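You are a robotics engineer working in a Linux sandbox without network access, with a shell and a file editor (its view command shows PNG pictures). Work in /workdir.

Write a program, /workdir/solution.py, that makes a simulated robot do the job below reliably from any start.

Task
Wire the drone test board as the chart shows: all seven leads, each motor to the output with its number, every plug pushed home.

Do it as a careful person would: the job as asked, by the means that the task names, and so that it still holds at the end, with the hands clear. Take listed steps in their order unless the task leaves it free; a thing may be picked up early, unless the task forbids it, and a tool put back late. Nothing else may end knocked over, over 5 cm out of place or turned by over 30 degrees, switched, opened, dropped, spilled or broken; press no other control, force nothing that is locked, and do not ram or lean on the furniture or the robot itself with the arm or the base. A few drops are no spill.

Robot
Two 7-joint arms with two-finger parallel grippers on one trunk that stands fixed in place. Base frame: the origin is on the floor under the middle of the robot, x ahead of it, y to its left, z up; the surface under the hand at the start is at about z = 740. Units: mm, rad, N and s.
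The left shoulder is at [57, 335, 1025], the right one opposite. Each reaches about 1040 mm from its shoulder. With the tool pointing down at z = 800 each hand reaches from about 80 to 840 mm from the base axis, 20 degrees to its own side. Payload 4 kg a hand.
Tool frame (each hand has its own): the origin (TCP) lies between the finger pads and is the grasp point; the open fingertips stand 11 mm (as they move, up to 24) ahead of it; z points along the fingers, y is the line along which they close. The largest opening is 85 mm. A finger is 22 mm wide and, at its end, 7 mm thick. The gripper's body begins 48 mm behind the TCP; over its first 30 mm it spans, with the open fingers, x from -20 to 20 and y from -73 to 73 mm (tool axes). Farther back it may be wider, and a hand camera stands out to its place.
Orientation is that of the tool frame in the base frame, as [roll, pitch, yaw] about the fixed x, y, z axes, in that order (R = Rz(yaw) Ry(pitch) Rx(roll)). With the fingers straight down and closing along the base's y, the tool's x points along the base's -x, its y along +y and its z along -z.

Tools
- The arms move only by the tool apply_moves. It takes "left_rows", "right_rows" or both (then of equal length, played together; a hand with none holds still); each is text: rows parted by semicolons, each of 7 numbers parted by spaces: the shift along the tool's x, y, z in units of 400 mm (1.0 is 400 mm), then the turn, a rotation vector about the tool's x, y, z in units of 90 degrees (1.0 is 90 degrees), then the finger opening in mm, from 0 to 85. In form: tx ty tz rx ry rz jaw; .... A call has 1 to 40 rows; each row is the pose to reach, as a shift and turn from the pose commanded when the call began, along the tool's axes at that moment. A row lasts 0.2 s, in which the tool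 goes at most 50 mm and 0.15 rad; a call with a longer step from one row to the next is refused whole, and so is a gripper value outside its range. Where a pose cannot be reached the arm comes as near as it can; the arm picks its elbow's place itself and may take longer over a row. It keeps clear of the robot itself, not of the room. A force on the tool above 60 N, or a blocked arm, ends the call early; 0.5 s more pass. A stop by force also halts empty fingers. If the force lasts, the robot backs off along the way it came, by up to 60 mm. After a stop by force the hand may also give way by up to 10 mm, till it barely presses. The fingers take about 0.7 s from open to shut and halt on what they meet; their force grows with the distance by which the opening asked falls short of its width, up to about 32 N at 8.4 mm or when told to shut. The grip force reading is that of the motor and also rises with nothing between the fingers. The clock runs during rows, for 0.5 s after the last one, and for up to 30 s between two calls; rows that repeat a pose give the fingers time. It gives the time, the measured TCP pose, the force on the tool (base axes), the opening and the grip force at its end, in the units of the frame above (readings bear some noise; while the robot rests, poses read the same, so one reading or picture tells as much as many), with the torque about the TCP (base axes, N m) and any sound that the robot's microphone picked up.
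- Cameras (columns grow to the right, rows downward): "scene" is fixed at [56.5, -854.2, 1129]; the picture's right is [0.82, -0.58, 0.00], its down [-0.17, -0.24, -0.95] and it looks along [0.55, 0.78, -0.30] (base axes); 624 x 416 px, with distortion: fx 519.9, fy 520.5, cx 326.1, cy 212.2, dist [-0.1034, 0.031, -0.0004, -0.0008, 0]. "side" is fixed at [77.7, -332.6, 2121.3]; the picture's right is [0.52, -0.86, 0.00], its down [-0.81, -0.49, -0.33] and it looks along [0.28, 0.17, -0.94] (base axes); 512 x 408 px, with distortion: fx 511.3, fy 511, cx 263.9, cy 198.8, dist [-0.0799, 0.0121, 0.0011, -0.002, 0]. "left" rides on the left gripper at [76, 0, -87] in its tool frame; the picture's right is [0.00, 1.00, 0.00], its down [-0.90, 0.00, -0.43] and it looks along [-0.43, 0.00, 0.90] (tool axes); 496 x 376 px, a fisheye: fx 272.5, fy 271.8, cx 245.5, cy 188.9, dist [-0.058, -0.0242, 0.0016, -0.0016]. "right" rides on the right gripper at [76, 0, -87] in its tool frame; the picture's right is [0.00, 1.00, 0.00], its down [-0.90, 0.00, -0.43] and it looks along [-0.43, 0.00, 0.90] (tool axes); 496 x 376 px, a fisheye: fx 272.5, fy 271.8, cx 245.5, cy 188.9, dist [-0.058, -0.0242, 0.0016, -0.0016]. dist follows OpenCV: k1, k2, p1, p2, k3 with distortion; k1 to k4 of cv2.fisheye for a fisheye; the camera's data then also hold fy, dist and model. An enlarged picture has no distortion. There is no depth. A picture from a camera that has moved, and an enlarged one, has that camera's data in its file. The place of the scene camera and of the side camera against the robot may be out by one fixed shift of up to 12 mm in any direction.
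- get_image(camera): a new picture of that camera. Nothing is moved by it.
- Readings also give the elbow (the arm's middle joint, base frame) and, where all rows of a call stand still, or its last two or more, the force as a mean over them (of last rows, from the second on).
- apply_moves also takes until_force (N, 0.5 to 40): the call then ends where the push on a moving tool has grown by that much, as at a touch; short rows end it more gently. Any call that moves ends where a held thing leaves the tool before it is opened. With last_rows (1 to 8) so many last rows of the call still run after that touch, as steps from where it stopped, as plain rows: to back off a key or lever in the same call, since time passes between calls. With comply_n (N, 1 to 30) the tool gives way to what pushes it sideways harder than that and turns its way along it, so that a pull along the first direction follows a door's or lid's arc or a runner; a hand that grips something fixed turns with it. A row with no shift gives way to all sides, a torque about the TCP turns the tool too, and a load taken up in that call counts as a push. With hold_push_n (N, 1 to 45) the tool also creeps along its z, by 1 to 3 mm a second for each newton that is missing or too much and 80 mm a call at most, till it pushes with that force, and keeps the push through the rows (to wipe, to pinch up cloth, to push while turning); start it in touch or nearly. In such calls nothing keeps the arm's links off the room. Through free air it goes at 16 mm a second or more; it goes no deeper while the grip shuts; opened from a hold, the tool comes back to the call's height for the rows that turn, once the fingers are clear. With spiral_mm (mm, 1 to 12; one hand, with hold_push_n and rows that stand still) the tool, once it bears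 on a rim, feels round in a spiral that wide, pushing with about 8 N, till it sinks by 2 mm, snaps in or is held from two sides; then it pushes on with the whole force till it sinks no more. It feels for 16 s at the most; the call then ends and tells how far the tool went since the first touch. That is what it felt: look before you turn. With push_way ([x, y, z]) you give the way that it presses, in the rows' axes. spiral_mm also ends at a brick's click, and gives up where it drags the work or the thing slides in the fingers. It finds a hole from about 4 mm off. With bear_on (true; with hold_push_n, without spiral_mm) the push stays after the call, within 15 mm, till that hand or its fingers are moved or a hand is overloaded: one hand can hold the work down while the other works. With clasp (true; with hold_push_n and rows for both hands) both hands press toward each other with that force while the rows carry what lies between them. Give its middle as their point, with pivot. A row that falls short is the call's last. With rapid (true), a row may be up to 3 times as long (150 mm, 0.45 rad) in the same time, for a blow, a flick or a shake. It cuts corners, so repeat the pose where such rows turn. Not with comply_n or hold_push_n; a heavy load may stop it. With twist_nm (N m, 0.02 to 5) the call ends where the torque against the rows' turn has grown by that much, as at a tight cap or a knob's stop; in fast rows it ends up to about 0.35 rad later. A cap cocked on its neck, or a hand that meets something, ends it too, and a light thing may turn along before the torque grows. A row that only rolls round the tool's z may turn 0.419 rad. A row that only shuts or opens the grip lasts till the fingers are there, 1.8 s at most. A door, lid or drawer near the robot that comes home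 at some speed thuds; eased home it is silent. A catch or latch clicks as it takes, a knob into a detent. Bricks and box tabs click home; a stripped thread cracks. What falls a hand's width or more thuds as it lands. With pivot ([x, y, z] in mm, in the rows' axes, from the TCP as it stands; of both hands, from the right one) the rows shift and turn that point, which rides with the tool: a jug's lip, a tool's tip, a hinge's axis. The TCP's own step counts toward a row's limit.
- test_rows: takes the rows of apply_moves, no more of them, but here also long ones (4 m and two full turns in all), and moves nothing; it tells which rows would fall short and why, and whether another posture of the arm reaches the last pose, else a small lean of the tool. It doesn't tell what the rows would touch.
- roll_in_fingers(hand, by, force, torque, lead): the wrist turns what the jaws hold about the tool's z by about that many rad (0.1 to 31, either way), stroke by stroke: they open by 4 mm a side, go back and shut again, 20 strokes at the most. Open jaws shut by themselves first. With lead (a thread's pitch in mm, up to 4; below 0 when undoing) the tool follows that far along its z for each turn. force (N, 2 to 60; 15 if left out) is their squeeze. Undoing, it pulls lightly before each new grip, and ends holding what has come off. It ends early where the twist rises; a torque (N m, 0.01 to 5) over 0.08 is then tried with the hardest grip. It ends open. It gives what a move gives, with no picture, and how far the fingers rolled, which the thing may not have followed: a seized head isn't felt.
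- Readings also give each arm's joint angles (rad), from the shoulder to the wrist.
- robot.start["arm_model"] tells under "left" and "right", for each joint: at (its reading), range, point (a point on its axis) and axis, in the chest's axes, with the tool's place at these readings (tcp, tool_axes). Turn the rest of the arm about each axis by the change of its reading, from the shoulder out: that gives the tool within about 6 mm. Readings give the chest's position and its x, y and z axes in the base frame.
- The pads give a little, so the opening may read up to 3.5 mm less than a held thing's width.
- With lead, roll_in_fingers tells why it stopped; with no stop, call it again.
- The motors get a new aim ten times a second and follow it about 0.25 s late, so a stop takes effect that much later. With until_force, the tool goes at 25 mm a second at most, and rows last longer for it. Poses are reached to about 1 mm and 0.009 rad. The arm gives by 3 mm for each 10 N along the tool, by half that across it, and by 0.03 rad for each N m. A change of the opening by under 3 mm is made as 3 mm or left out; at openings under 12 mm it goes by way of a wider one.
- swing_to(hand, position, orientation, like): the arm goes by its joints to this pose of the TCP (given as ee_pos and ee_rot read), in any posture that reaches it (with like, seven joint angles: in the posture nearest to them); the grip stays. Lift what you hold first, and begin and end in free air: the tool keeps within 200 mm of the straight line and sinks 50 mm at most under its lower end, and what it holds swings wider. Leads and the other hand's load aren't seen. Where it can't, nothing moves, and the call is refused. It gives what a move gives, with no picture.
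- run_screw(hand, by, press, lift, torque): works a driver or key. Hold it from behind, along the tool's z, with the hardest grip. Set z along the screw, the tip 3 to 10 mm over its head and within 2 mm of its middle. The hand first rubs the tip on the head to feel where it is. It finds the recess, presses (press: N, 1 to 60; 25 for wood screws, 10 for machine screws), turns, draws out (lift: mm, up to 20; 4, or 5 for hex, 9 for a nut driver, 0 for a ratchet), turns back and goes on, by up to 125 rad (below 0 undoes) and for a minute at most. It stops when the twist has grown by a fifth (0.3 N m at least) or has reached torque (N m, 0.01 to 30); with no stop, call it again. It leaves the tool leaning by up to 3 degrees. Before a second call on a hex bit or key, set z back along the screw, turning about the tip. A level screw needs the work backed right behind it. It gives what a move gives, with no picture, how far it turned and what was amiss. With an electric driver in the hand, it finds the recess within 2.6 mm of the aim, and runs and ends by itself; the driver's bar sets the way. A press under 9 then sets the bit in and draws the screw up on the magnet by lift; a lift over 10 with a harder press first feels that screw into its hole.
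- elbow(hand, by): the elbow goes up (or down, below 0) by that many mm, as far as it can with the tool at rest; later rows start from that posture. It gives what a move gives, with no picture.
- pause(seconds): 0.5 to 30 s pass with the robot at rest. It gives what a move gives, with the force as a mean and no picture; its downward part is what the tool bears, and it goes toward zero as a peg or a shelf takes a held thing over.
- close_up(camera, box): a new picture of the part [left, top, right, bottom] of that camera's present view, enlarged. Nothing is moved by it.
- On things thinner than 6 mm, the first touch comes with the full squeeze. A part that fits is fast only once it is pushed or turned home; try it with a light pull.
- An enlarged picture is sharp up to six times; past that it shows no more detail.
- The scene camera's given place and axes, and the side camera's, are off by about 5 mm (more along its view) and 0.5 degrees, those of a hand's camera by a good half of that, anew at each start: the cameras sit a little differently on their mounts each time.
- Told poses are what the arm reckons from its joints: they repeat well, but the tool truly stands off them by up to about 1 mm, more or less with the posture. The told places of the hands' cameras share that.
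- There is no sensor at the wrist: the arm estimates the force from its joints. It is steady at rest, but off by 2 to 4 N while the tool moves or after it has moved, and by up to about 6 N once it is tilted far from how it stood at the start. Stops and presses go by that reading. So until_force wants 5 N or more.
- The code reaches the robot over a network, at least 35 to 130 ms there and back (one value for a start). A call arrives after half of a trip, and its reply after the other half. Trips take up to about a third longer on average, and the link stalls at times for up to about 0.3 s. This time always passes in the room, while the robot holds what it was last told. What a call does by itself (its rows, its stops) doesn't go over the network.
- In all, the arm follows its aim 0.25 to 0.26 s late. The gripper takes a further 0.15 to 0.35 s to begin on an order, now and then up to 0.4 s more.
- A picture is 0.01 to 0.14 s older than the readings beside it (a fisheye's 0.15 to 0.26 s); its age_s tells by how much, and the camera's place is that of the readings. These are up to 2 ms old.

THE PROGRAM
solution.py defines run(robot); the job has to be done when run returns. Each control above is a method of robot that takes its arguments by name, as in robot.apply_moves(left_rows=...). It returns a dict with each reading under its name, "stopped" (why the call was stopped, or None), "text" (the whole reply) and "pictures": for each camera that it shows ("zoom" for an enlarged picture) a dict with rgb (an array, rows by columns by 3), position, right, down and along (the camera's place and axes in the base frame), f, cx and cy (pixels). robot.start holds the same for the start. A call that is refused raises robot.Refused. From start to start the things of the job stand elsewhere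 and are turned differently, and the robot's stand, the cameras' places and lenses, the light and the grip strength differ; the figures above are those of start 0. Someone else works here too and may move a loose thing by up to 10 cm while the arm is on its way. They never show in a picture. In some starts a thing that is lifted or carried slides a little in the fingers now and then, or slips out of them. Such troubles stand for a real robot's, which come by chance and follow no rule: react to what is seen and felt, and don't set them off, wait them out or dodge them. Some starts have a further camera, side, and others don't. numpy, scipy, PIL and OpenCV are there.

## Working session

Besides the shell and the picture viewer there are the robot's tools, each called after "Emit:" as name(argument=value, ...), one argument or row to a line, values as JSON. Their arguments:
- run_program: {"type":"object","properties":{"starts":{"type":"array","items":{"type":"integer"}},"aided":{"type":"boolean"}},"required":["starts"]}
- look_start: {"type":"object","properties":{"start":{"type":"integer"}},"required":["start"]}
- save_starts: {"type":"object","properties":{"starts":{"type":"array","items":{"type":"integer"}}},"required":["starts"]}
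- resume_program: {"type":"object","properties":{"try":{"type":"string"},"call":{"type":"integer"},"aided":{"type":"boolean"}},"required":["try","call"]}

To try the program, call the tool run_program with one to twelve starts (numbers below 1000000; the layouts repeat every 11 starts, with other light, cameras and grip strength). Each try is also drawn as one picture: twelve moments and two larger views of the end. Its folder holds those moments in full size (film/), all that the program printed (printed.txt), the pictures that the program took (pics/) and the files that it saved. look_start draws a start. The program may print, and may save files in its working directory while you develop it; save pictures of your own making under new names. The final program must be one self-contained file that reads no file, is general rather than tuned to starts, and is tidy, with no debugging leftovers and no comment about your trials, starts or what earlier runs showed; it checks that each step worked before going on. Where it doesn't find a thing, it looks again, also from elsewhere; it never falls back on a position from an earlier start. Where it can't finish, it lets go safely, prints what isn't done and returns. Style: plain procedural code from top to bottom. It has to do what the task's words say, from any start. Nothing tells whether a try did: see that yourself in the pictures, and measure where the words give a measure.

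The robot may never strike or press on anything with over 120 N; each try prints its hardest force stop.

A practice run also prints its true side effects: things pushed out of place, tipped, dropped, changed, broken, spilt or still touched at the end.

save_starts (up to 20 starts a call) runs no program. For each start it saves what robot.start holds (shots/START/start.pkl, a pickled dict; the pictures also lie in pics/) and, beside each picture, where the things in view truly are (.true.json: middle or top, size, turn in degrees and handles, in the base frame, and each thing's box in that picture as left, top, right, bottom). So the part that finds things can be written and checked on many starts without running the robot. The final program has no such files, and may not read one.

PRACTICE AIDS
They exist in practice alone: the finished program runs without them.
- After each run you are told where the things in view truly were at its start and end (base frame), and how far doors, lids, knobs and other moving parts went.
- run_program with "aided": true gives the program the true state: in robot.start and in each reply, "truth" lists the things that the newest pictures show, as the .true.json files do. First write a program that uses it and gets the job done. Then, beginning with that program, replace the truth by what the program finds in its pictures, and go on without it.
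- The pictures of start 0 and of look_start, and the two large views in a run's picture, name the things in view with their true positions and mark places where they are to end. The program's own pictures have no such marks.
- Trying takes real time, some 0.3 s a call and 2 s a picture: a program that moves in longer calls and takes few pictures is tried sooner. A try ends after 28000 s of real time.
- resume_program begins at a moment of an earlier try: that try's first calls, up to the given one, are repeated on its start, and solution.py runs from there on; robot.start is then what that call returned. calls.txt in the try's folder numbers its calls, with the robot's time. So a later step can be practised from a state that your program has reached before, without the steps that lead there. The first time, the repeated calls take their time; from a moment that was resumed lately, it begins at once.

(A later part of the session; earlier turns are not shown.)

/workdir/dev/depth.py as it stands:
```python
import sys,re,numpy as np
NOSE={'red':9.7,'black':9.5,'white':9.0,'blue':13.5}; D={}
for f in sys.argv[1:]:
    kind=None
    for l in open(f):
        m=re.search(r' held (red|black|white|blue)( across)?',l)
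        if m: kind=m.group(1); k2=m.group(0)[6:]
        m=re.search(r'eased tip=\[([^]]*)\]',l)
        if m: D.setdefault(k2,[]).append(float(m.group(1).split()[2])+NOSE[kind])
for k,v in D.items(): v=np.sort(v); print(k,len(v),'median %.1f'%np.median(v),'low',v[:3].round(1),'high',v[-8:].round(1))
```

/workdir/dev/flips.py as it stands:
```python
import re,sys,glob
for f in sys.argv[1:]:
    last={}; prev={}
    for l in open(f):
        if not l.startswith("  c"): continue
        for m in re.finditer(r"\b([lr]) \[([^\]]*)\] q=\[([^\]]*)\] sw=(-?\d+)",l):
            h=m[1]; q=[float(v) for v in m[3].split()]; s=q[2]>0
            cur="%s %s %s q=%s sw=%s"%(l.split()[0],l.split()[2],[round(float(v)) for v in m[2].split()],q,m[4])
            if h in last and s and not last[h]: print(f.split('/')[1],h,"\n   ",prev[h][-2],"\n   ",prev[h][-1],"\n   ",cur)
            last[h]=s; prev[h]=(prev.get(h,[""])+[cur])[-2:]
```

Emit:
run_program(
  starts=[2,4,10,0,5,8,9,6],
  aided=true,
)

```text
start 2: the program ran to its end; ended at 957 s after 568 calls; force stops 0; side effects: none; picture: runs/029_start2/film.png
truly, at the start (base frame, mm): red power lead middle [577.0, 186.0, 743.0]; yellow power plug middle [434.0, 168.0, 745.0], turned -83.0 degrees; yellow power plug middle [720.0, 204.0, 745.0], turned -83.0 degrees; red power lead middle [665.0, -270.0, 743.0]; yellow power plug middle [521.0, -272.0, 745.0], turned -89.0 degrees; yellow power plug middle [809.0, -269.0, 745.0], turned -89.0 degrees; red power lead middle [682.0, 261.0, 743.0]; yellow power plug middle [538.0, 253.0, 745.0], turned -87.0 degrees; yellow power plug middle [826.0, 268.0, 745.0], turned -87.0 degrees; red power lead middle [697.0, -349.0, 743.0]; yellow power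 plug middle [554.0, -368.0, 745.0], turned -83.0 degrees; yellow power plug middle [840.0, -331.0, 745.0], turned -83.0 degrees; black barrel lead middle [573.0, 342.0, 743.0]; black barrel plug middle [439.0, 392.0, 745.0], turned -108.0 degrees; black barrel plug middle [708.0, 293.0, 745.0], turned -107.0 degrees; blue network lead middle [594.0, -316.0, 744.0]
truly, at the end (base frame, mm): red power lead middle [594.0, 40.0, 864.0]; yellow power plug middle [551.0, 78.0, 789.0], turned 90.0 degrees; yellow power plug middle [615.0, 6.0, 789.0], turned 90.0 degrees; red power lead middle [664.0, 48.0, 866.0]; yellow power plug middle [659.0, 6.0, 789.0], turned 90.0 degrees; yellow power plug middle [659.0, 78.0, 789.0], turned 90.0 degrees; red power lead middle [668.0, -145.0, 866.0]; yellow power plug middle [659.0, -106.0, 789.0], turned 90.0 degrees; yellow power plug middle [659.0, -178.0, 789.0], turned 90.0 degrees; red power lead middle [587.0, -138.0, 865.0]; yellow power plug middle [551.0, -178.0, 789.0], turned 90.0 degrees; yellow power plug middle [615.0, -106.0, 789.0], turned 90.0 degrees; black barrel lead middle [603.0, -53.0, 866.0]; black barrel plug middle [553.0, -50.0, 789.0], turned 91.0 degrees; black barrel plug middle [637.0, -50.0, 789.0], turned 90.0 degrees; blue network lead middle [581.0, 36.0, 865.0]
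OUT 4 to MOTOR 4: stopped in row 22 (right hand): the held thing left the tool
All seven leads are plugged in.

start 4: the program ran to its end; ended at 995 s after 599 calls; force stops 0; side effects: none; picture: runs/029_start4/film.png
truly, at the start (base frame, mm): red power lead middle [548.0, 176.0, 743.0]; yellow power plug middle [404.0, 186.0, 745.0], turned -94.0 degrees; yellow power plug middle [691.0, 166.0, 745.0], turned -94.0 degrees; red power lead middle [646.0, -308.0, 743.0]; yellow power plug middle [507.0, -269.0, 745.0], turned -106.0 degrees; yellow power plug middle [785.0, -347.0, 745.0], turned -106.0 degrees; red power lead middle [567.0, 238.0, 743.0]; yellow power plug middle [423.0, 230.0, 745.0], turned -87.0 degrees; yellow power plug middle [711.0, 245.0, 745.0], turned -87.0 degrees; red power lead middle [554.0, -345.0, 743.0]; yellow power plug middle [410.0, -345.0, 745.0], turned -90.0 degrees; yellow power plug middle [698.0, -345.0, 745.0], turned -90.0 degrees; black barrel lead middle [567.0, 288.0, 743.0]; black barrel plug middle [423.0, 286.0, 745.0], turned -89.0 degrees; black barrel plug middle [711.0, 291.0, 745.0], turned -89.0 degrees; blue network lead middle [674.0, -434.0, 744.0]
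truly, at the end (base frame, mm): red power lead middle [594.0, 41.0, 864.0]; yellow power plug middle [551.0, 78.0, 789.0], turned 90.0 degrees; yellow power plug middle [615.0, 6.0, 789.0], turned 90.0 degrees; red power lead middle [665.0, 43.0, 867.0]; yellow power plug middle [659.0, 6.0, 789.0], turned 90.0 degrees; yellow power plug middle [659.0, 78.0, 789.0], turned 90.0 degrees; red power lead middle [615.0, -154.0, 824.0]; yellow power plug middle [615.0, -106.0, 789.0], turned 90.0 degrees; yellow power plug middle [551.0, -178.0, 789.0], turned 90.0 degrees; red power lead middle [670.0, -144.0, 866.0]; yellow power plug middle [659.0, -178.0, 789.0], turned 90.0 degrees; yellow power plug middle [659.0, -106.0, 789.0], turned 90.0 degrees; black barrel lead middle [601.0, -51.0, 867.0]; black barrel plug middle [553.0, -50.0, 789.0], turned 90.0 degrees; black barrel plug middle [636.0, -50.0, 790.0], turned 90.0 degrees; blue network lead middle [579.0, 38.0, 865.0]
OUT 4 to MOTOR 4: stopped in row 4 (right hand): the held thing left the tool
All seven leads are plugged in.

start 10: the program ran to its end; ended at 1156 s after 641 calls; force stops 0; side effects: none; picture: runs/029_start10/film.png
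truly, at the start (base frame, mm): red power lead middle [558.0, 186.0, 743.0]; yellow power plug middle [415.0, 165.0, 745.0], turned -82.0 degrees; yellow power plug middle [701.0, 206.0, 745.0], turned -82.0 degrees; red power lead middle [571.0, -273.0, 743.0]; yellow power plug middle [428.0, -263.0, 745.0], turned -94.0 degrees; yellow power plug middle [715.0, -284.0, 745.0], turned -94.0 degrees; red power lead middle [625.0, 241.0, 743.0]; yellow power plug middle [481.0, 246.0, 745.0], turned -92.0 degrees; yellow power plug middle [769.0, 235.0, 745.0], turned -92.0 degrees; red power lead middle [630.0, -328.0, 745.0]; yellow power plug middle [493.0, -371.0, 745.0], turned -71.0 degrees; yellow power plug middle [770.0, -293.0, 745.0], turned -78.0 degrees; black barrel lead middle [582.0, 291.0, 743.0]; black barrel plug middle [438.0, 289.0, 745.0], turned -89.0 degrees; black barrel plug middle [726.0, 293.0, 745.0], turned -89.0 degrees; blue network lead middle [629.0, -333.0, 744.0]
truly, at the end (base frame, mm): red power lead middle [679.0, -139.0, 860.0]; yellow power plug middle [659.0, -106.0, 789.0], turned 90.0 degrees; yellow power plug middle [659.0, -178.0, 789.0], turned 90.0 degrees; red power lead middle [558.0, 38.0, 845.0]; yellow power plug middle [615.0, 6.0, 789.0], turned 90.0 degrees; yellow power plug middle [550.0, 78.0, 789.0], turned 90.0 degrees; red power lead middle [673.0, 44.0, 865.0]; yellow power plug middle [659.0, 78.0, 789.0], turned 90.0 degrees; yellow power plug middle [658.0, 6.0, 789.0], turned 90.0 degrees; red power lead middle [588.0, -143.0, 866.0]; yellow power plug middle [551.0, -179.0, 789.0], turned 90.0 degrees; yellow power plug middle [615.0, -106.0, 789.0], turned 90.0 degrees; black barrel lead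 middle [603.0, -53.0, 866.0]; black barrel plug middle [553.0, -50.0, 789.0], turned 90.0 degrees; black barrel plug middle [637.0, -50.0, 789.0], turned 90.0 degrees; blue network lead middle [583.0, 33.0, 865.0]
OUT 1 to MOTOR 1: a plug has slid in the fingers
OUT 1 to MOTOR 1: the left hand ended 9 mm and 1 degrees short of its goal
USB to CAMERA: stopped in row 12 (left hand): the held thing left the tool
USB to CAMERA: the hanging plug is not to be made out
All seven leads are plugged in.

start 0: the program ran to its end; ended at 984 s after 559 calls; force stops 0; side effects: none; picture: runs/029_start0/film.png
truly, at the start (base frame, mm): red power lead middle [605.0, 208.0, 745.0]; yellow power plug middle [461.0, 210.0, 745.0], turned -92.0 degrees; yellow power plug middle [749.0, 210.0, 746.0], turned -89.0 degrees; red power lead middle [558.0, -275.0, 743.0]; yellow power plug middle [414.0, -281.0, 745.0], turned -88.0 degrees; yellow power plug middle [702.0, -269.0, 745.0], turned -88.0 degrees; red power lead middle [666.0, 209.0, 743.0]; yellow power plug middle [533.0, 262.0, 745.0], turned -111.0 degrees; yellow power plug middle [799.0, 154.0, 745.0], turned -112.0 degrees; red power lead middle [583.0, -324.0, 743.0]; yellow power plug middle [439.0, -327.0, 745.0], turned -89.0 degrees; yellow power plug middle [727.0, -322.0, 745.0], turned -89.0 degrees; black barrel lead middle [611.0, 283.0, 743.0]; black barrel plug middle [467.0, 290.0, 745.0], turned -92.0 degrees; black barrel plug middle [755.0, 277.0, 745.0], turned -92.0 degrees; blue network lead middle [625.0, -417.0, 744.0]
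truly, at the end (base frame, mm): red power lead middle [675.0, 47.0, 863.0]; yellow power plug middle [659.0, 78.0, 789.0], turned 90.0 degrees; yellow power plug middle [659.0, 6.0, 789.0], turned 90.0 degrees; red power lead middle [589.0, -138.0, 865.0]; yellow power plug middle [551.0, -178.0, 789.0], turned 90.0 degrees; yellow power plug middle [615.0, -106.0, 789.0], turned 90.0 degrees; red power lead middle [590.0, 40.0, 865.0]; yellow power plug middle [551.0, 78.0, 789.0], turned 90.0 degrees; yellow power plug middle [615.0, 6.0, 789.0], turned 90.0 degrees; red power lead middle [667.0, -141.0, 867.0]; yellow power plug middle [659.0, -178.0, 789.0], turned 90.0 degrees; yellow power plug middle [659.0, -106.0, 789.0], turned 90.0 degrees; black barrel lead middle [603.0, -53.0, 866.0]; black barrel plug middle [553.0, -50.0, 789.0], turned 90.0 degrees; black barrel plug middle [637.0, -50.0, 789.0], turned 90.0 degrees; blue network lead middle [581.0, 35.0, 865.0]
All seven leads are plugged in.

start 5: the program ran to its end; ended at 1147 s after 647 calls; force stops 0; side effects: none; picture: runs/029_start5/film.png
truly, at the start (base frame, mm): red power lead middle [575.0, 180.0, 743.0]; yellow power plug middle [431.0, 174.0, 745.0], turned -88.0 degrees; yellow power plug middle [718.0, 186.0, 745.0], turned -88.0 degrees; red power lead middle [630.0, -283.0, 743.0]; yellow power plug middle [488.0, -307.0, 745.0], turned -80.0 degrees; yellow power plug middle [772.0, -258.0, 745.0], turned -80.0 degrees; red power lead middle [647.0, 275.0, 743.0]; yellow power plug middle [503.0, 270.0, 745.0], turned -88.0 degrees; yellow power plug middle [791.0, 281.0, 745.0], turned -88.0 degrees; red power lead middle [678.0, -371.0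, 743.0]; yellow power plug middle [534.0, -376.0, 745.0], turned -88.0 degrees; yellow power plug middle [822.0, -366.0, 745.0], turned -88.0 degrees; black barrel lead middle [552.0, 289.0, 743.0]; black barrel plug middle [408.0, 280.0, 745.0], turned -86.0 degrees; black barrel plug middle [695.0, 299.0, 745.0], turned -86.0 degrees; blue network lead middle [690.0, -422.0, 744.0]
truly, at the end (base frame, mm): red power lead middle [594.0, 40.0, 864.0]; yellow power plug middle [551.0, 78.0, 789.0], turned 90.0 degrees; yellow power plug middle [615.0, 6.0, 789.0], turned 90.0 degrees; red power lead middle [686.0, -155.0, 850.0]; yellow power plug middle [659.0, -178.0, 789.0], turned 90.0 degrees; yellow power plug middle [659.0, -106.0, 789.0], turned 90.0 degrees; red power lead middle [593.0, -138.0, 853.0]; yellow power plug middle [615.0, -106.0, 789.0], turned 90.0 degrees; yellow power plug middle [551.0, -178.0, 789.0], turned 90.0 degrees; red power lead middle [660.0, 47.0, 867.0]; yellow power plug middle [659.0, 6.0, 789.0], turned 90.0 degrees; yellow power plug middle [659.0, 78.0, 789.0], turned 90.0 degrees; black barrel lead middle [605.0, -52.0, 866.0]; black barrel plug middle [553.0, -50.0, 789.0], turned 90.0 degrees; black barrel plug middle [638.0, -50.0, 790.0], turned 90.0 degrees; blue network lead middle [577.0, 38.0, 865.0]
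OUT 1 to MOTOR 1: the plug has slid in the fingers
All seven leads are plugged in.

start 8: the program ran to its end; ended at 1115 s after 639 calls; force stops 0; side effects: none; picture: runs/029_start8/film.png
truly, at the start (base frame, mm): red power lead middle [668.0, 196.0, 745.0]; yellow power plug middle [525.0, 203.0, 746.0], turned -99.0 degrees; yellow power plug middle [812.0, 198.0, 745.0], turned -89.0 degrees; red power lead middle [593.0, -275.0, 744.0]; yellow power plug middle [451.0, -254.0, 745.0], turned -99.0 degrees; yellow power plug middle [736.0, -294.0, 748.0], turned -97.0 degrees; red power lead middle [593.0, 201.0, 743.0]; yellow power plug middle [457.0, 156.0, 745.0], turned -78.0 degrees; yellow power plug middle [727.0, 255.0, 745.0], turned -70.0 degrees; red power lead middle [671.0, -299.0, 743.0]; yellow power plug middle [528.0, -290.0, 745.0], turned -88.0 degrees; yellow power plug middle [812.0, -329.0, 745.0], turned -105.0 degrees; black barrel lead middle [650.0, 348.0, 743.0]; black barrel plug middle [511.0, 383.0, 745.0], turned -106.0 degrees; black barrel plug middle [787.0, 305.0, 745.0], turned -111.0 degrees; blue network lead middle [636.0, -388.0, 744.0]
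truly, at the end (base frame, mm): red power lead middle [594.0, 41.0, 864.0]; yellow power plug middle [551.0, 78.0, 789.0], turned 90.0 degrees; yellow power plug middle [615.0, 6.0, 789.0], turned 90.0 degrees; red power lead middle [587.0, -135.0, 865.0]; yellow power plug middle [551.0, -178.0, 789.0], turned 90.0 degrees; yellow power plug middle [615.0, -105.0, 789.0], turned 90.0 degrees; red power lead middle [669.0, -142.0, 865.0]; yellow power plug middle [659.0, -106.0, 789.0], turned 90.0 degrees; yellow power plug middle [659.0, -177.0, 789.0], turned 90.0 degrees; red power lead middle [664.0, 47.0, 867.0]; yellow power plug middle [659.0, 6.0, 789.0], turned 90.0 degrees; yellow power plug middle [660.0, 78.0, 789.0], turned 90.0 degrees; black barrel lead middle [604.0, -51.0, 866.0]; black barrel plug middle [553.0, -50.0, 789.0], turned 90.0 degrees; black barrel plug middle [637.0, -50.0, 789.0], turned 91.0 degrees; blue network lead middle [579.0, 38.0, 865.0]
OUT 2 to MOTOR 2: the hanging plug faces the wrong way
All seven leads are plugged in.

start 9: the program ran to its end; ended at 966 s after 558 calls; force stops 0; side effects: none; picture: runs/029_start9/film.png
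truly, at the start (base frame, mm): red power lead middle [564.0, 193.0, 743.0]; yellow power plug middle [420.0, 203.0, 745.0], turned -94.0 degrees; yellow power plug middle [708.0, 184.0, 745.0], turned -94.0 degrees; red power lead middle [644.0, -325.0, 743.0]; yellow power plug middle [500.0, -309.0, 745.0], turned -96.0 degrees; yellow power plug middle [787.0, -342.0, 745.0], turned -96.0 degrees; red power lead middle [634.0, 213.0, 743.0]; yellow power plug middle [490.0, 218.0, 745.0], turned -92.0 degrees; yellow power plug middle [777.0, 208.0, 745.0], turned -92.0 degrees; red power lead middle [581.0, -350.0, 743.0]; yellow power plug middle [437.0, -348.0, 745.0], turned -91.0 degrees; yellow power plug middle [725.0, -352.0, 745.0], turned -91.0 degrees; black barrel lead middle [697.0, 292.0, 743.0]; black barrel plug middle [553.0, 293.0, 745.0], turned -90.0 degrees; black barrel plug middle [840.0, 291.0, 745.0], turned -90.0 degrees; blue network lead middle [647.0, -425.0, 744.0]
truly, at the end (base frame, mm): red power lead middle [593.0, 40.0, 864.0]; yellow power plug middle [551.0, 78.0, 789.0], turned 90.0 degrees; yellow power plug middle [615.0, 6.0, 789.0], turned 90.0 degrees; red power lead middle [588.0, -141.0, 866.0]; yellow power plug middle [551.0, -178.0, 789.0], turned 90.0 degrees; yellow power plug middle [615.0, -106.0, 789.0], turned 90.0 degrees; red power lead middle [674.0, 44.0, 864.0]; yellow power plug middle [659.0, 78.0, 789.0], turned 90.0 degrees; yellow power plug middle [659.0, 6.0, 789.0], turned 90.0 degrees; red power lead middle [667.0, -140.0, 867.0]; yellow power plug middle [659.0, -178.0, 789.0], turned 90.0 degrees; yellow power plug middle [659.0, -106.0, 789.0], turned 90.0 degrees; black barrel lead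 middle [603.0, -53.0, 866.0]; black barrel plug middle [553.0, -50.0, 789.0], turned 90.0 degrees; black barrel plug middle [637.0, -50.0, 789.0], turned 91.0 degrees; blue network lead middle [579.0, 38.0, 865.0]
All seven leads are plugged in.

start 6: the program ran to its end; ended at 1036 s after 571 calls; force stops 0; side effects: none; picture: runs/029_start6/film.png
truly, at the start (base frame, mm): red power lead middle [645.0, 238.0, 743.0]; yellow power plug middle [505.0, 204.0, 745.0], turned -73.0 degrees; yellow power plug middle [788.0, 257.0, 745.0], turned -86.0 degrees; red power lead middle [557.0, -303.0, 743.0]; yellow power plug middle [413.0, -304.0, 745.0], turned -90.0 degrees; yellow power plug middle [701.0, -302.0, 745.0], turned -90.0 degrees; red power lead middle [576.0, 240.0, 746.0]; yellow power plug middle [433.0, 253.0, 745.0], turned -90.0 degrees; yellow power plug middle [715.0, 205.0, 746.0], turned -109.0 degrees; red power lead middle [675.0, -354.0, 743.0]; yellow power plug middle [531.0, -340.0, 745.0], turned -95.0 degrees; yellow power plug middle [818.0, -367.0, 745.0], turned -95.0 degrees; black barrel lead middle [657.0, 305.0, 743.0]; black barrel plug middle [517.0, 273.0, 745.0], turned -77.0 degrees; black barrel plug middle [797.0, 338.0, 745.0], turned -77.0 degrees; blue network lead middle [680.0, -420.0, 744.0]
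truly, at the end (base frame, mm): red power lead middle [672.0, -138.0, 864.0]; yellow power plug middle [659.0, -106.0, 789.0], turned 90.0 degrees; yellow power plug middle [659.0, -178.0, 789.0], turned 90.0 degrees; red power lead middle [663.0, 48.0, 867.0]; yellow power plug middle [659.0, 6.0, 789.0], turned 90.0 degrees; yellow power plug middle [659.0, 78.0, 789.0], turned 90.0 degrees; red power lead middle [589.0, -139.0, 856.0]; yellow power plug middle [615.0, -106.0, 789.0], turned 90.0 degrees; yellow power plug middle [551.0, -178.0, 789.0], turned 90.0 degrees; red power lead middle [571.0, 40.0, 861.0]; yellow power plug middle [615.0, 6.0, 789.0], turned 90.0 degrees; yellow power plug middle [551.0, 78.0, 789.0], turned 90.0 degrees; black barrel lead middle [603.0, -52.0, 866.0]; black barrel plug middle [553.0, -50.0, 789.0], turned 90.0 degrees; black barrel plug middle [637.0, -50.0, 789.0], turned 90.0 degrees; blue network lead middle [583.0, 33.0, 865.0]
All seven leads are plugged in.
```

```bash
cd /workdir && cp -r src dev/src_029 && python3 dev/flips.py runs/029*/log.txt; python3 dev/depth.py runs/029*/log.txt; grep -h "TROUBLE\|pop\|thud" runs/029*/log.txt | cut -c1-200; ls runs/029_start4/ | grep -v pkl; ls runs/029_start4/film
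```

```text
red 65 median -0.4 low [-1.4 -1.3 -1.3] high [0.6 0.6 0.6 0.7 0.7 0.8 0.9 1.2]
black 16 median -1.2 low [-2.1 -2.1 -2. ] high [-1.2 -1.  -0.9 -0.8 -0.2 -0.   0.3  0.3]
white 8 median -0.8 low [-1.4 -1.3 -0.9] high [-1.4 -1.3 -0.9 -0.9 -0.7 -0.6 -0.5 -0.2]
white across 8 median 0.5 low [-2.1 -2.   0.1] high [-2.1 -2.   0.1  0.3  0.6  0.9  1.1  1.5]
blue 8 median 0.4 low [-1.1 -0.8 -0.1] high [-1.1 -0.8 -0.1  0.4  0.4  0.4  0.6  0.8]
blue across 9 median 0.0 low [-1.1 -0.8 -0.2] high [-0.8 -0.2 -0.2  0.   0.   0.1  0.7  3.6]
t=136.5 c=68 TROUBLE a plug has slid in the fingers grip={'left': 'poor', 'right': 'good'} stuck=0
t=152.6 c=74 TROUBLE the left hand ended 9 mm and 1 degrees short of its goal grip={'left': None, 'right': 'good'} stuck=1
t=884.9 c=493 TROUBLE stopped in row 12 (left hand): the held thing left the tool; the commanded pose is now the measured one grip={'left': 'good', 'right': 'good'} stuck=0
t=917.2 c=510 TROUBLE the hanging plug is not to be made out grip={'left': None, 'right': 'good'} stuck=0
t=482.9 c=280 TROUBLE stopped in row 22 (right hand): the held thing left the tool; the commanded pose is now the measured one grip={'left': 'good', 'right': 'flat'} stuck=0
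t=520.4 c=305 TROUBLE stopped in row 4 (right hand): the held thing left the tool; the commanded pose is now the measured one grip={'left': 'good', 'right': 'good'} stuck=0
t=187.0 c=93 TROUBLE the plug has slid in the fingers grip={'left': None, 'right': 'poor'} stuck=0
     >> heard: pop
t=657.8 c=377 TROUBLE the hanging plug faces the wrong way grip={'left': 'flat', 'right': None} stuck=3
calls.txt
film
film.png
log.txt
pics
printed.txt
solution.py
00_0s.png
01_49s.png
02_74s.png
03_117s.png
04_176s.png
05_252s.png
06_315s.png
07_436s.png
08_610s.png
09_799s.png
10_889s.png
11_995s.png
```

View /workdir/runs/029_start4/film.png

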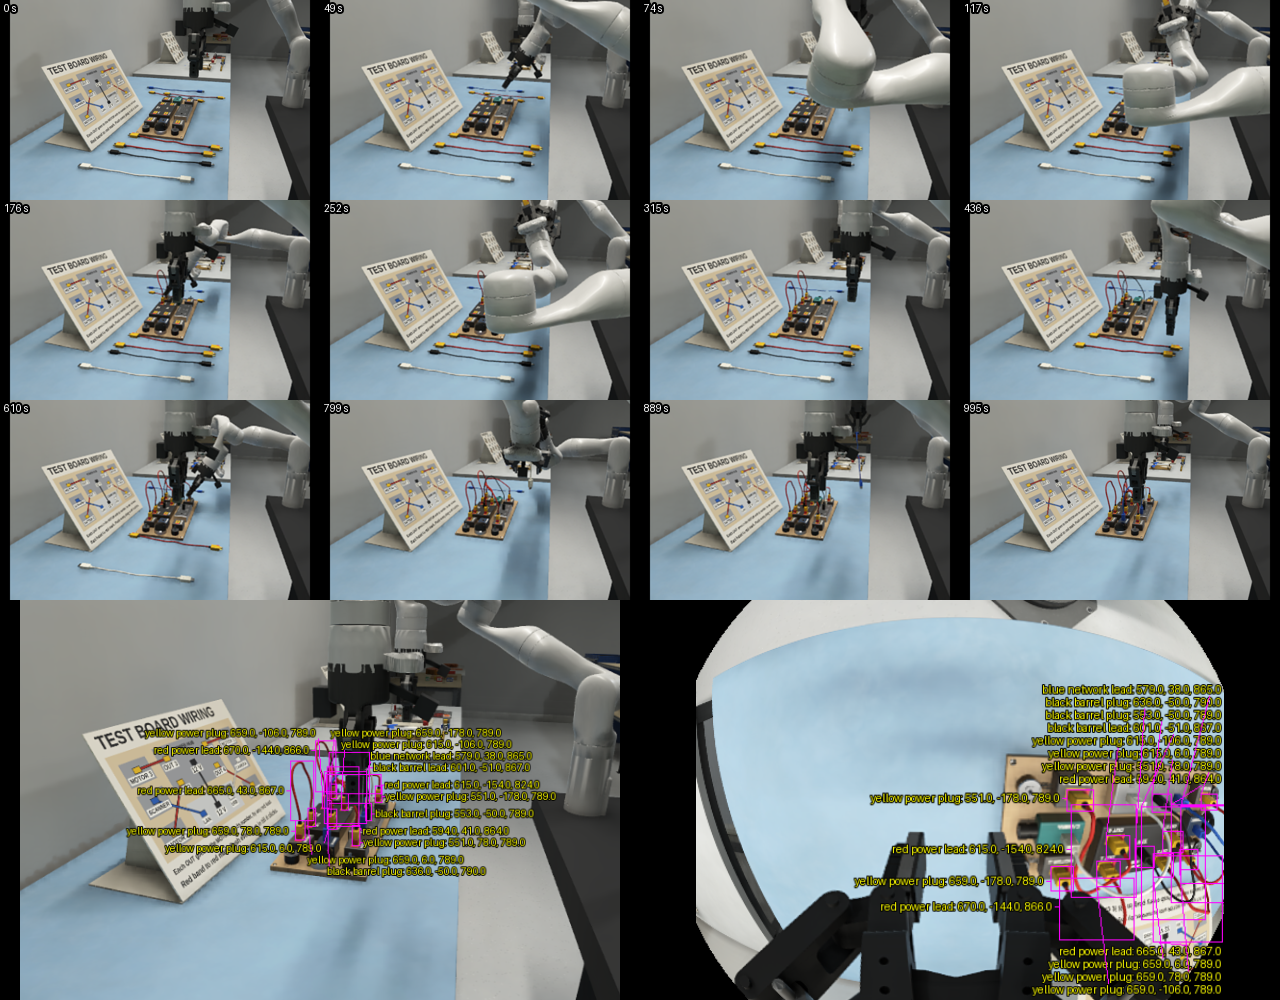

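```bash
cd /workdir && cat dev/depth.py; for s in 0 2 4 5 6 8 9 10; do echo "== $s"; grep -c "eased" runs/029_start$s/log.txt; done; grep -n "spiral" runs/029*/log.txt | cut -c1-170
```

```text
import sys,re,numpy as np
NOSE={'red':9.7,'black':9.5,'white':9.0,'blue':13.5}; D={}
for f in sys.argv[1:]:
    kind=None
    for l in open(f):
        m=re.search(r' held (red|black|white|blue)( across)?',l)
        if m: kind=m.group(1); k2=m.group(0)[6:]
        m=re.search(r'eased tip=\[([^]]*)\]',l)
        if m: D.setdefault(k2,[]).append(float(m.group(1).split()[2])+NOSE[kind])
for k,v in D.items(): v=np.sort(v); print(k,len(v),'median %.1f'%np.median(v),'low',v[:3].round(1),'high',v[-8:].round(1))
== 0
14
== 2
14
== 4
14
== 5
15
== 6
14
== 8
15
== 9
14
== 10
14
runs/029_start0/log.txt:102:  c91 t=182.3 apply {'hold_push_n': 12, 'spiral_mm': 4} r [ 649.2 -179.   811.2] q=[ 1.9 -1.1 -1.4 -1.6] sw=83 F=[-1.5, -3.1, 6.9] w=20.7
runs/029_start0/log.txt:104:t=182.3 c=91 spiral tip=[-1.02 -0.31 -4.62] force=[-1.7 -4.7  8. ]
runs/029_start0/log.txt:176:  c155 t=303.1 apply {'hold_push_n': 12, 'spiral_mm': 4} r [651.8   4.9 812.6] q=[ 1.5 -1.2 -1.4 -1.6] sw=75 F=[3.1, 4.7, 5.4] w=21.3
runs/029_start0/log.txt:178:t=303.1 c=155 spiral tip=[-0.16 -0.39 -4.26] force=[3.1 4.1 4.6]
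runs/029_start0/log.txt:365:  c307 t=554.4 apply {'hold_push_n': 12, 'spiral_mm': 4} l [ 605.8 -104.2  811.9] q=[ 1.4 -1.2 -1.4 -1.8] sw=71 F=[-1.4, 0.1, -0.7] w=21.3
runs/029_start0/log.txt:368:t=554.4 c=307 spiral tip=[-0.   -0.33 -4.48] force=[-0.1 -0.3 -0.4]
runs/029_start0/log.txt:467:  c389 t=696.3 apply {'hold_push_n': 12, 'spiral_mm': 4} r [606.    3.9 811.1] q=[ 1.7 -1.2 -1.4 -1.8] sw=72 F=[-2.3, -0.5, 9.8] w=20.7
runs/029_start0/log.txt:469:t=696.3 c=389 spiral tip=[-0.39 -0.66 -4.43] force=[-4.1 -2.6  9.8]
runs/029_start0/log.txt:491:  c402 t=729.6 apply {'hold_push_n': 12, 'spiral_mm': 4} l [540.1  78.9 811.7] q=[ 2.1 -1.1 -1.6 -2.1] sw=72 F=[12.3, 1.9, 6.8] w=20.7
runs/029_start0/log.txt:493:t=729.6 c=402 spiral tip=[ 0.23 -0.08 -4.77] force=[13.3  2.4  7.4]
runs/029_start10/log.txt:206:  c185 t=341.5 apply {'hold_push_n': 12, 'spiral_mm': 4} r [647.9   6.6 813.4] q=[ 1.5 -1.2 -1.4 -1.7] sw=74 F=[0.6, 0.3, 2.1] w=21.3
runs/029_start10/log.txt:209:t=341.5 c=185 spiral tip=[-3.58 -0.05 -2.1 ] force=[0.5 0.1 1.1]
runs/029_start10/log.txt:239:  c202 t=368.9 apply {'hold_push_n': 12, 'spiral_mm': 4} l [653.1  77.7 812.6] q=[ 1.6 -1.2 -1.4 -1.6] sw=80 F=[0.4, 2.9, 0.1] w=20.9
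runs/029_start10/log.txt:242:t=368.9 c=202 spiral tip=[ 0.27 -0.22 -4.68] force=[-0.3  0.   0.1]
runs/029_start10/log.txt:409:  c343 t=608.7 apply {'hold_push_n': 12, 'spiral_mm': 4} l [ 607.4 -106.3  812.4] q=[ 1.3 -1.2 -1.5 -1.7] sw=75 F=[1.3, 2.0, 0.7] w=21.3
runs/029_start10/log.txt:412:t=608.7 c=343 spiral tip=[-0.44 -0.13 -4.35] force=[ 0.7 -0.1  0.1]
runs/029_start10/log.txt:438:  c358 t=635.5 apply {'hold_push_n': 12, 'spiral_mm': 4} r [ 541.3 -181.6  810.8] q=[ 2.2 -1.  -1.6 -1.9] sw=85 F=[1.2, 1.2, 1.0] w=21.3
runs/029_start10/log.txt:441:t=635.5 c=358 spiral tip=[-0.54 -0.09 -4.1 ] force=[0.5 0.8 0.2]
runs/029_start10/log.txt:513:  c422 t=753.5 apply {'hold_push_n': 12, 'spiral_mm': 4} r [603.7   3.6 810.8] q=[ 1.7 -1.2 -1.4 -1.8] sw=72 F=[1.6, 0.6, 0.0] w=20.9
runs/029_start10/log.txt:516:t=753.5 c=422 spiral tip=[-2.33 -0.41 -3.73] force=[ 1.1  0.4 -0.3]
runs/029_start10/log.txt:542:  c437 t=788.2 apply {'hold_push_n': 12, 'spiral_mm': 4} l [541.   76.6 813.1] q=[ 2.  -1.2 -1.5 -2. ] sw=72 F=[7.0, 2.4, 6.6] w=20.9
runs/029_start10/log.txt:544:t=788.2 c=437 spiral tip=[-1.88  0.4  -4.31] force=[ 5.3 -0.5  5.5]
runs/029_start10/log.txt:685:  c559 t=1021.8 apply {'hold_push_n': 12, 'spiral_mm': 4} r [ 606.6 -185.8  811. ] q=[ 1.5 -2.  -1.1  0.8] sw=88 F=[1.5, 3.8, 7.2] w=9.9
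runs/029_start10/log.txt:687:t=1021.8 c=559 spiral tip=[ 1.31 -0.62 -3.63] force=[-0.8  1.6  7. ]
runs/029_start2/log.txt:77:  c77 t=164.2 apply {'hold_push_n': 12, 'spiral_mm': 4} l [ 647.  -106.   812.1] q=[ 1.2 -1.2 -1.4 -1.7] sw=72 F=[3.3, -0.4, -1.0] w=21.2
runs/029_start2/log.txt:80:t=164.2 c=77 spiral tip=[-1.63 -0.21 -3.98] force=[ 2.1 -0.8 -0.3]
runs/029_start4/log.txt:79:  c78 t=157.2 apply {'hold_push_n': 12, 'spiral_mm': 4} l [ 649.7 -104.6  811.7] q=[ 1.3 -1.2 -1.4 -1.7] sw=75 F=[-0.8, -1.6, 0.9] w=21.1
runs/029_start4/log.txt:82:t=157.2 c=78 spiral tip=[ 0.08 -0.19 -5.25] force=[-0.7 -1.6 -0.1]
runs/029_start5/log.txt:81:  c82 t=173.3 apply {'hold_push_n': 12, 'spiral_mm': 4} l [ 650.6 -105.   809.6] q=[ 1.2 -1.2 -1.4 -1.6] sw=75 F=[-0.4, -1.3, -2.7] w=20.8
runs/029_start5/log.txt:84:t=173.3 c=82 spiral tip=[-1.2  -0.32 -4.45] force=[-1.   0.6 -2.3]
runs/029_start5/log.txt:200:  c173 t=346.0 apply {'hold_push_n': 12, 'spiral_mm': 4} r [ 648.  -179.1  810.9] q=[ 1.9 -1.  -1.4 -1.6] sw=80 F=[-2.0, -0.1, 8.6] w=20.8
runs/029_start5/log.txt:202:t=346.0 c=173 spiral tip=[-1.11 -0.21 -4.07] force=[-1.4 -0.5  8.7]
runs/029_start5/log.txt:274:  c237 t=463.1 apply {'hold_push_n': 12, 'spiral_mm': 4} r [648.2   3.8 813.5] q=[ 1.6 -1.1 -1.4 -1.7] sw=76 F=[-0.3, 0.1, 0.2] w=20.8
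runs/029_start5/log.txt:277:t=463.1 c=237 spiral tip=[-0.97  0.15 -4.31] force=[ 1.3  0.3 -0.4]
runs/029_start5/log.txt:468:  c391 t=722.0 apply {'hold_push_n': 12, 'spiral_mm': 4} l [ 607.3 -106.   811.4] q=[ 1.3 -1.2 -1.5 -1.7] sw=72 F=[0.7, -0.2, -0.5] w=20.8
runs/029_start5/log.txt:471:t=722.0 c=391 spiral tip=[ 0.02 -0.54 -4.46] force=[-0.6  0.8  0.9]
runs/029_start5/log.txt:497:  c406 t=752.6 apply {'hold_push_n': 12, 'spiral_mm': 4} r [ 539.  -178.3  813.9] q=[ 2.2 -1.1 -1.6 -1.9] sw=80 F=[-0.8, -0.4, 0.4] w=20.8
runs/029_start5/log.txt:500:t=752.6 c=406 spiral tip=[-3.25  0.12 -3.45] force=[ 0.6 -1.   0.3]
runs/029_start5/log.txt:690:  c560 t=1007.0 apply {'hold_push_n': 12, 'spiral_mm': 4} r [ 604.3 -186.3  810.9] q=[ 1.5 -2.  -1.1  0.8] sw=91 F=[3.0, -0.1, -0.2] w=10.0
runs/029_start5/log.txt:693:t=1007.0 c=560 spiral tip=[ 1.03  1.02 -4.91] force=[1.4 0.7 0.3]
runs/029_start6/log.txt:79:  c81 t=169.2 apply {'hold_push_n': 12, 'spiral_mm': 4} l [ 652.2 -106.3  813.3] q=[ 1.2 -1.2 -1.4 -1.6] sw=75 F=[-0.6, 2.0, 1.1] w=20.8
runs/029_start6/log.txt:82:t=169.2 c=81 spiral tip=[-0.36 -0.11 -4.09] force=[-0.6  0.8  1.2]
runs/029_start6/log.txt:185:  c162 t=313.2 apply {'hold_push_n': 12, 'spiral_mm': 4} r [650.4   5.4 810.8] q=[ 1.5 -1.2 -1.4 -1.7] sw=73 F=[2.5, 0.9, 5.5] w=20.8
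runs/029_start6/log.txt:187:t=313.2 c=162 spiral tip=[ 0.1  -0.25 -3.58] force=[1.  0.3 5.5]
runs/029_start6/log.txt:211:  c176 t=344.1 apply {'hold_push_n': 12, 'spiral_mm': 4} l [652.2  78.5 812.1] q=[ 1.7 -1.2 -1.4 -1.6] sw=80 F=[-1.0, 1.0, 0.5] w=20.8
runs/029_start6/log.txt:214:t=344.1 c=176 spiral tip=[-0.53  0.61 -4.46] force=[-0.5 -1.8  0.3]
runs/029_start6/log.txt:381:  c317 t=593.3 apply {'hold_push_n': 12, 'spiral_mm': 4} l [ 603.1 -104.7  811.3] q=[ 1.4 -1.2 -1.4 -1.9] sw=69 F=[-0.2, 0.7, -0.1] w=20.8
runs/029_start6/log.txt:384:t=593.3 c=317 spiral tip=[-0.2  -0.01 -4.32] force=[ 0.5 -1.2  0. ]
runs/029_start6/log.txt:481:  c395 t=727.2 apply {'hold_push_n': 12, 'spiral_mm': 4} r [607.5   5.4 810.9] q=[ 1.6 -1.2 -1.5 -1.8] sw=75 F=[1.1, 0.4, 1.8] w=20.8
runs/029_start6/log.txt:484:t=727.2 c=395 spiral tip=[-0.17 -0.47 -3.21] force=[0.7 0.7 0.4]
runs/029_start6/log.txt:510:  c410 t=756.2 apply {'hold_push_n': 12, 'spiral_mm': 4} l [541.3  79.1 811.9] q=[ 2.  -1.1 -1.5 -2. ] sw=74 F=[1.4, 1.4, -0.2] w=20.8
runs/029_start6/log.txt:513:t=756.2 c=410 spiral tip=[-0.48  0.19 -4.45] force=[ 2.6 -0.3 -0.5]
runs/029_start6/log.txt:608:  c487 t=897.1 apply {'hold_push_n': 12, 'spiral_mm': 4} r [ 605.7 -187.   809.4] q=[ 1.5 -2.1 -1.1  0.8] sw=86 F=[2.4, 0.1, -1.6] w=10.0
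runs/029_start6/log.txt:611:t=897.1 c=487 spiral tip=[-1.76 -0.43 -4.29] force=[ 1.1 -0.3 -1.8]
runs/029_start8/log.txt:102:  c91 t=185.6 apply {'hold_push_n': 12, 'spiral_mm': 4} r [ 650.3 -177.6  813. ] q=[ 1.9 -1.1 -1.4 -1.6] sw=83 F=[-8.8, -13.7, 10.7] w=20.9
runs/029_start8/log.txt:104:t=185.6 c=91 spiral tip=[ 0.53  0.25 -4.89] force=[ -9.2 -14.3  10.7]
runs/029_start8/log.txt:203:  c170 t=316.1 apply {'hold_push_n': 12, 'spiral_mm': 4} l [651.   78.7 814.5] q=[ 1.7 -1.2 -1.4 -1.6] sw=79 F=[-2.0, -0.5, 0.6] w=20.9
runs/029_start8/log.txt:206:t=316.1 c=170 spiral tip=[-0.74  0.15 -3.29] force=[-0.3 -0.5 -0.5]
runs/029_start8/log.txt:383:  c317 t=564.8 apply {'hold_push_n': 12, 'spiral_mm': 4} l [ 605.2 -104.5  810.7] q=[ 1.4 -1.2 -1.4 -1.8] sw=70 F=[5.1, -13.5, 5.2] w=20.9
runs/029_start8/log.txt:385:t=564.8 c=317 spiral tip=[ 0.5  -0.03 -4.87] force=[  6.5 -12.2   3.7]
runs/029_start8/log.txt:755:  c621 t=1093.1 apply {'hold_push_n': 12, 'spiral_mm': 4} l [607.6  88.1 814.8] q=[ 1.4 -2.1 -1.1  0.7] sw=82 F=[-12.0, 5.1, 8.2] w=12.0
runs/029_start8/log.txt:757:t=1093.1 c=621 spiral tip=[ 1.04  3.05 -6.52] force=[-10.6   6.1   7.6]
runs/029_start9/log.txt:77:  c77 t=157.7 apply {'hold_push_n': 12, 'spiral_mm': 4} l [ 653.6 -105.3  812. ] q=[ 1.2 -1.2 -1.4 -1.5] sw=76 F=[-2.1, 0.5, 1.6] w=21.1
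runs/029_start9/log.txt:80:t=157.7 c=77 spiral tip=[-0.33  0.1  -4.74] force=[ 0.3 -0.4  1.5]
runs/029_start9/log.txt:461:  c384 t=669.0 apply {'hold_push_n': 12, 'spiral_mm': 4} r [607.2   4.9 810.8] q=[ 1.7 -1.2 -1.4 -1.8] sw=71 F=[-3.5, -2.1, 9.7] w=20.8
runs/029_start9/log.txt:463:t=669.0 c=384 spiral tip=[-0.3  -0.33 -4.1 ] force=[-1.4 -3.8  9.1]
runs/029_start9/log.txt:582:  c475 t=829.6 apply {'hold_push_n': 12, 'spiral_mm': 4} r [ 605.2 -185.6  810. ] q=[ 1.5 -2.  -1.1  0.8] sw=90 F=[-1.2, 1.2, 7.6] w=9.9
runs/029_start9/log.txt:584:t=829.6 c=475 spiral tip=[-1.17 -0.14 -4.16] force=[-1.5  1.1  8. ]
```

```bash
cd /workdir && sed -n 735,800p runs/029_start8/log.txt | cut -c1-230; grep -c spiral_mm runs/02[3-9]*/log.txt | tr '\n' ' '
```

```text
t=1061.5 c=609 push tip=[  1.42   0.15 -10.48] force=[-3.  -2.1 17.4] tilt=[-0.03  0.47  0.07]
  c610 t=1062.4 apply  r [546.9  -3.  808.2] q=[ 1.8 -1.2 -1.5 -1.9] sw=73 F=[-1.9, -1.7, 18.1] w=14.8
     >> heard: snap
t=1062.4 c=610 push tip=[  1.43   0.3  -14.2 ] force=[-2.9 -2.4 17.6] tilt=[0.26 0.3  0.07]
  c611 t=1063.4 apply  r [546.7  -3.  808.1] q=[ 1.8 -1.2 -1.5 -1.9] sw=74 F=[-0.1, 0.7, 1.1] w=14.8
t=1063.4 c=611 eased tip=[  1.42   0.31 -14.28] force=[-1.1  0.   0.6] grip=35.9
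  c612 t=1064.6 apply  r [546.7  -3.  808.1] q=[ 1.8 -1.2 -1.5 -1.9] sw=74 F=[-0.2, 1.0, 0.4] w=28.8
  c613 t=1066.3 apply  r [477.5  -2.7 968.5] q=[ 1.8 -1.6 -1.7 -1.9] sw=72 F=[0.7, 0.6, 1.2] w=28.8
  c614 t=1068.7 apply  r [ 504.4 -310.3  964.5] q=[ 1.6 -2.  -1.7 -1. ] sw=83 F=[0.2, -1.1, -0.9] w=28.8
t=1068.7 c=614 seated LAN 
  c615 t=1070.2 apply  l [606.   85.3 910.4] q=[ 1.3 -2.2 -1.2  0.7] sw=83 F=[-3.1, -0.2, -1.3] w=12.0
  c616 t=1072.4 apply  l [605.5  84.7 832.6] q=[ 1.4 -2.1 -1.1  0.7] sw=83 F=[-0.8, -1.0, 0.0] w=12.0
n148 t=1072.4 c=617 held blue across at [606.2  78.3 814.6] axis [-0.01 -0.01 -1.  ] yaw -90 share=0.6 moved=[-0.  -0.1  0.4  0.4 -0.  -0. ] grip=[ 0.9  0.6  2.1 -0.   0.2 -0. ]
n149 t=1072.4 c=617 socket SCANNER share=0.62 off=[ 0.78 -0.02  0.13]
  c618 t=1074.1 apply  l [606.6  85.2 822.8] q=[ 1.4 -2.1 -1.1  0.7] sw=83 F=[-1.4, -1.0, 0.6] w=12.0
t=1074.1 c=618 above tip=[ 0.32 -0.03  1.51]
  c619 t=1075.1 apply  l [606.9  85.3 820.2] q=[ 1.4 -2.1 -1.1  0.7] sw=83 F=[-3.6, 1.1, 9.5] w=12.0
t=1075.1 c=619 push tip=[ 0.51  0.34 -1.13] force=[-2.2  2.1  8.9] tilt=[ 0.27  0.12 -0.16]
  c620 t=1076.2 apply  l [606.7  85.3 820.1] q=[ 1.4 -2.1 -1.1  0.7] sw=82 F=[-4.4, 3.0, 16.6] w=12.0
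t=1076.2 c=620 push tip=[ 0.47  0.16 -1.2 ] force=[-3.  4. 16.] tilt=[-0.08  0.07  0.45]
  c621 t=1093.1 apply {'hold_push_n': 12, 'spiral_mm': 4} l [607.6  88.1 814.8] q=[ 1.4 -2.1 -1.1  0.7] sw=82 F=[-12.0, 5.1, 8.2] w=12.0
     >> the left tool went since the first touch: [1.1, 2.9, -5.3]
t=1093.1 c=621 spiral tip=[ 1.04  3.05 -6.52] force=[-10.6   6.1   7.6]
  c622 t=1094.0 apply  l [607.2  88.4 814.6] q=[ 1.4 -2.1 -1.   0.7] sw=82 F=[-8.7, 3.0, 14.5] w=12.0
t=1094.0 c=622 push tip=[ 1.09  3.03 -6.67] force=[-7.3  4.  13.9] tilt=[ 0.04 -0.18  0.15]
  c623 t=1095.0 apply  l [607.1  88.3 814.4] q=[ 1.4 -2.1 -1.   0.7] sw=81 F=[-6.6, 2.4, 19.9] w=12.0
t=1095.0 c=623 push tip=[ 1.17  3.12 -6.89] force=[-5.2  3.4 19.3] tilt=[0.44 0.36 0.03]
  c624 t=1096.0 apply  l [607.3  88.3 814.2] q=[ 1.4 -2.1 -1.   0.7] sw=81 F=[-8.5, 3.0, 26.1] w=12.0
t=1096.0 c=624 push tip=[ 1.2   2.94 -7.07] force=[-7.1  4.  25.5] tilt=[ 0.21  0.56 -0.2 ]
  c625 t=1096.9 apply  l [607.5  88.4 814. ] q=[ 1.4 -2.1 -1.   0.7] sw=82 F=[-8.4, 2.2, 32.8] w=12.0
t=1096.9 c=625 push tip=[ 1.32  2.94 -7.26] force=[-7.   3.2 32.2] tilt=[ 0.44  0.36 -0.08]
  c626 t=1097.9 apply  l [607.3  88.3 813.5] q=[ 1.4 -2.1 -1.   0.7] sw=81 F=[-7.8, 3.0, 38.2] w=12.0
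t=1097.9 c=626 push tip=[ 1.19  3.12 -7.79] force=[-6.4  4.  37.6] tilt=[ 0.55  0.26 -0.02]
  c627 t=1098.8 apply  l [607.   87.9 812. ] q=[ 1.4 -2.1 -1.   0.7] sw=81 F=[-6.4, 1.0, 41.2] w=12.0
t=1098.8 c=627 push tip=[ 1.19  2.44 -9.25] force=[-5.   2.  40.6] tilt=[ 0.21  0.36 -0.02]
  c628 t=1099.8 apply  l [606.9  87.4 811.4] q=[ 1.4 -2.1 -1.   0.7] sw=81 F=[-10.0, 3.6, 7.9] w=12.0
t=1099.8 c=628 eased tip=[ 1.14  2.13 -9.87] force=[-8.6  4.6  7.3] grip=35.4
  c629 t=1101.5 apply  l [611.1  85.4 831.2] q=[ 1.4 -2.1 -1.   0.7] sw=81 F=[0.6, -1.1, 0.7] w=12.0
n150 t=1101.5 c=630 held blue across at [611.9  79.4 813.9] axis [ 0.01 -0.01 -1.  ] yaw -90 share=0.77 moved=[ 0.  -0.1 -1.   0.5  0.  -0. ] grip=[ 0.9  0.5  1.1  0.4  0.2 -0. ]
n151 t=1101.5 c=630 socket SCANNER share=0.75 off=[ 0.42  0.15 -0.27]
  c631 t=1103.4 apply  l [605.6  82.6 821. ] q=[ 1.4 -2.1 -1.1  0.7] sw=78 F=[-0.6, 0.0, 0.5] w=12.0
t=1103.4 c=631 above tip=[-0.5   0.34  0.81]
  c632 t=1104.4 apply  l [607.2  84.1 815.2] q=[ 1.4 -2.1 -1.1  0.7] sw=78 F=[-0.9, 2.5, 4.9] w=12.0
t=1104.4 c=632 push tip=[ 1.4   1.93 -4.99] force=[-0.3  2.5  4.4] tilt=[ 0.25 -0.24  0.1 ]
  c633 t=1105.3 apply  l [606.8  84.1 813. ] q=[ 1.4 -2.1 -1.1  0.7] sw=78 F=[-0.9, 2.5, 8.5] w=12.0
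t=1105.3 c=633 push tip=[ 1.03  1.75 -7.17] force=[-0.3  2.5  8. ] tilt=[ 0.14  0.11 -0.32]
  c634 t=1106.3 apply  l [607.1  83.8 811.9] q=[ 1.4 -2.1 -1.1  0.7] sw=78 F=[-2.2, 3.4, 14.2] w=12.0
t=1106.3 c=634 push tip=[ 1.21  1.81 -8.3 ] force=[-1.6  3.4 13.7] tilt=[ 0.37  0.16 -0.23]
  c635 t=1107.3 apply  l [607.   83.8 807.4] q=[ 1.4 -2.1 -1.1  0.7] sw=78 F=[-1.2, 1.9, 12.9] w=12.0
     >> heard: snap
t=1107.3 c=635 push tip=[  1.19   1.63 -12.79] force=[-0.6  1.9 12.4] tilt=[-0.09  0.01 -0.09]
  c636 t=1108.2 apply  l [607.1  83.8 807.4] q=[ 1.4 -2.1 -1.1  0.7] sw=78 F=[-1.1, 0.5, 0.4] w=12.0
t=1108.2 c=636 eased tip=[  1.17   1.72 -12.8 ] force=[-0.5  0.5 -0.1] grip=36.4
  c637 t=1109.4 apply  l [607.   83.7 807.4] q=[ 1.4 -2.1 -1.1  0.7] sw=78 F=[-1.3, 0.1, 0.0] w=25.6
  c638 t=1111.3 apply  l [605.5 145.  972.4] q=[ 1.3 -2.3 -1.4  0.8] sw=81 F=[-0.8, -2.2, 0.1] w=25.6
  c639 t=1114.7 apply  l [505.1 310.4 965.5] q=[ 1.6 -2.5 -1.3 -0.7] sw=44 F=[0.0, -1.8, -0.2] w=25.6
t=1114.7 c=639 seated SCANNER 
real 1728 s
runs/023_start10/log.txt:5 runs/023_start4/log.txt:1 runs/023_start5/log.txt:5 runs/023_start6/log.txt:8 runs/023_start7/log.txt:5 runs/023_start8/log.txt:3 runs/024_start10/log.txt:0 runs/025_start10/log.txt:0 runs/026_start10/log.txt:0 runs/027_start10/log.txt:4 runs/027_start4/log.txt:0 runs/028_start0/log.txt:3 runs/028_start1/log.txt:1 runs/028_start2/log.txt:2 runs/028_start3/log.txt:2 runs/028_start5/log.txt:2 runs/028_start6/log.txt:1 runs/028_start7/log.txt:3 runs/028_start9/log.txt:3 runs/029_start0/log.txt:5 runs/029_start10/log.txt:7 runs/029_start2/log.txt:1 runs/029_start4/log.txt:1 runs/029_start5/log.txt:6 runs/029_start6/log.txt:7 runs/029_start8/log.txt:4 runs/029_start9/log.txt:3 
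```

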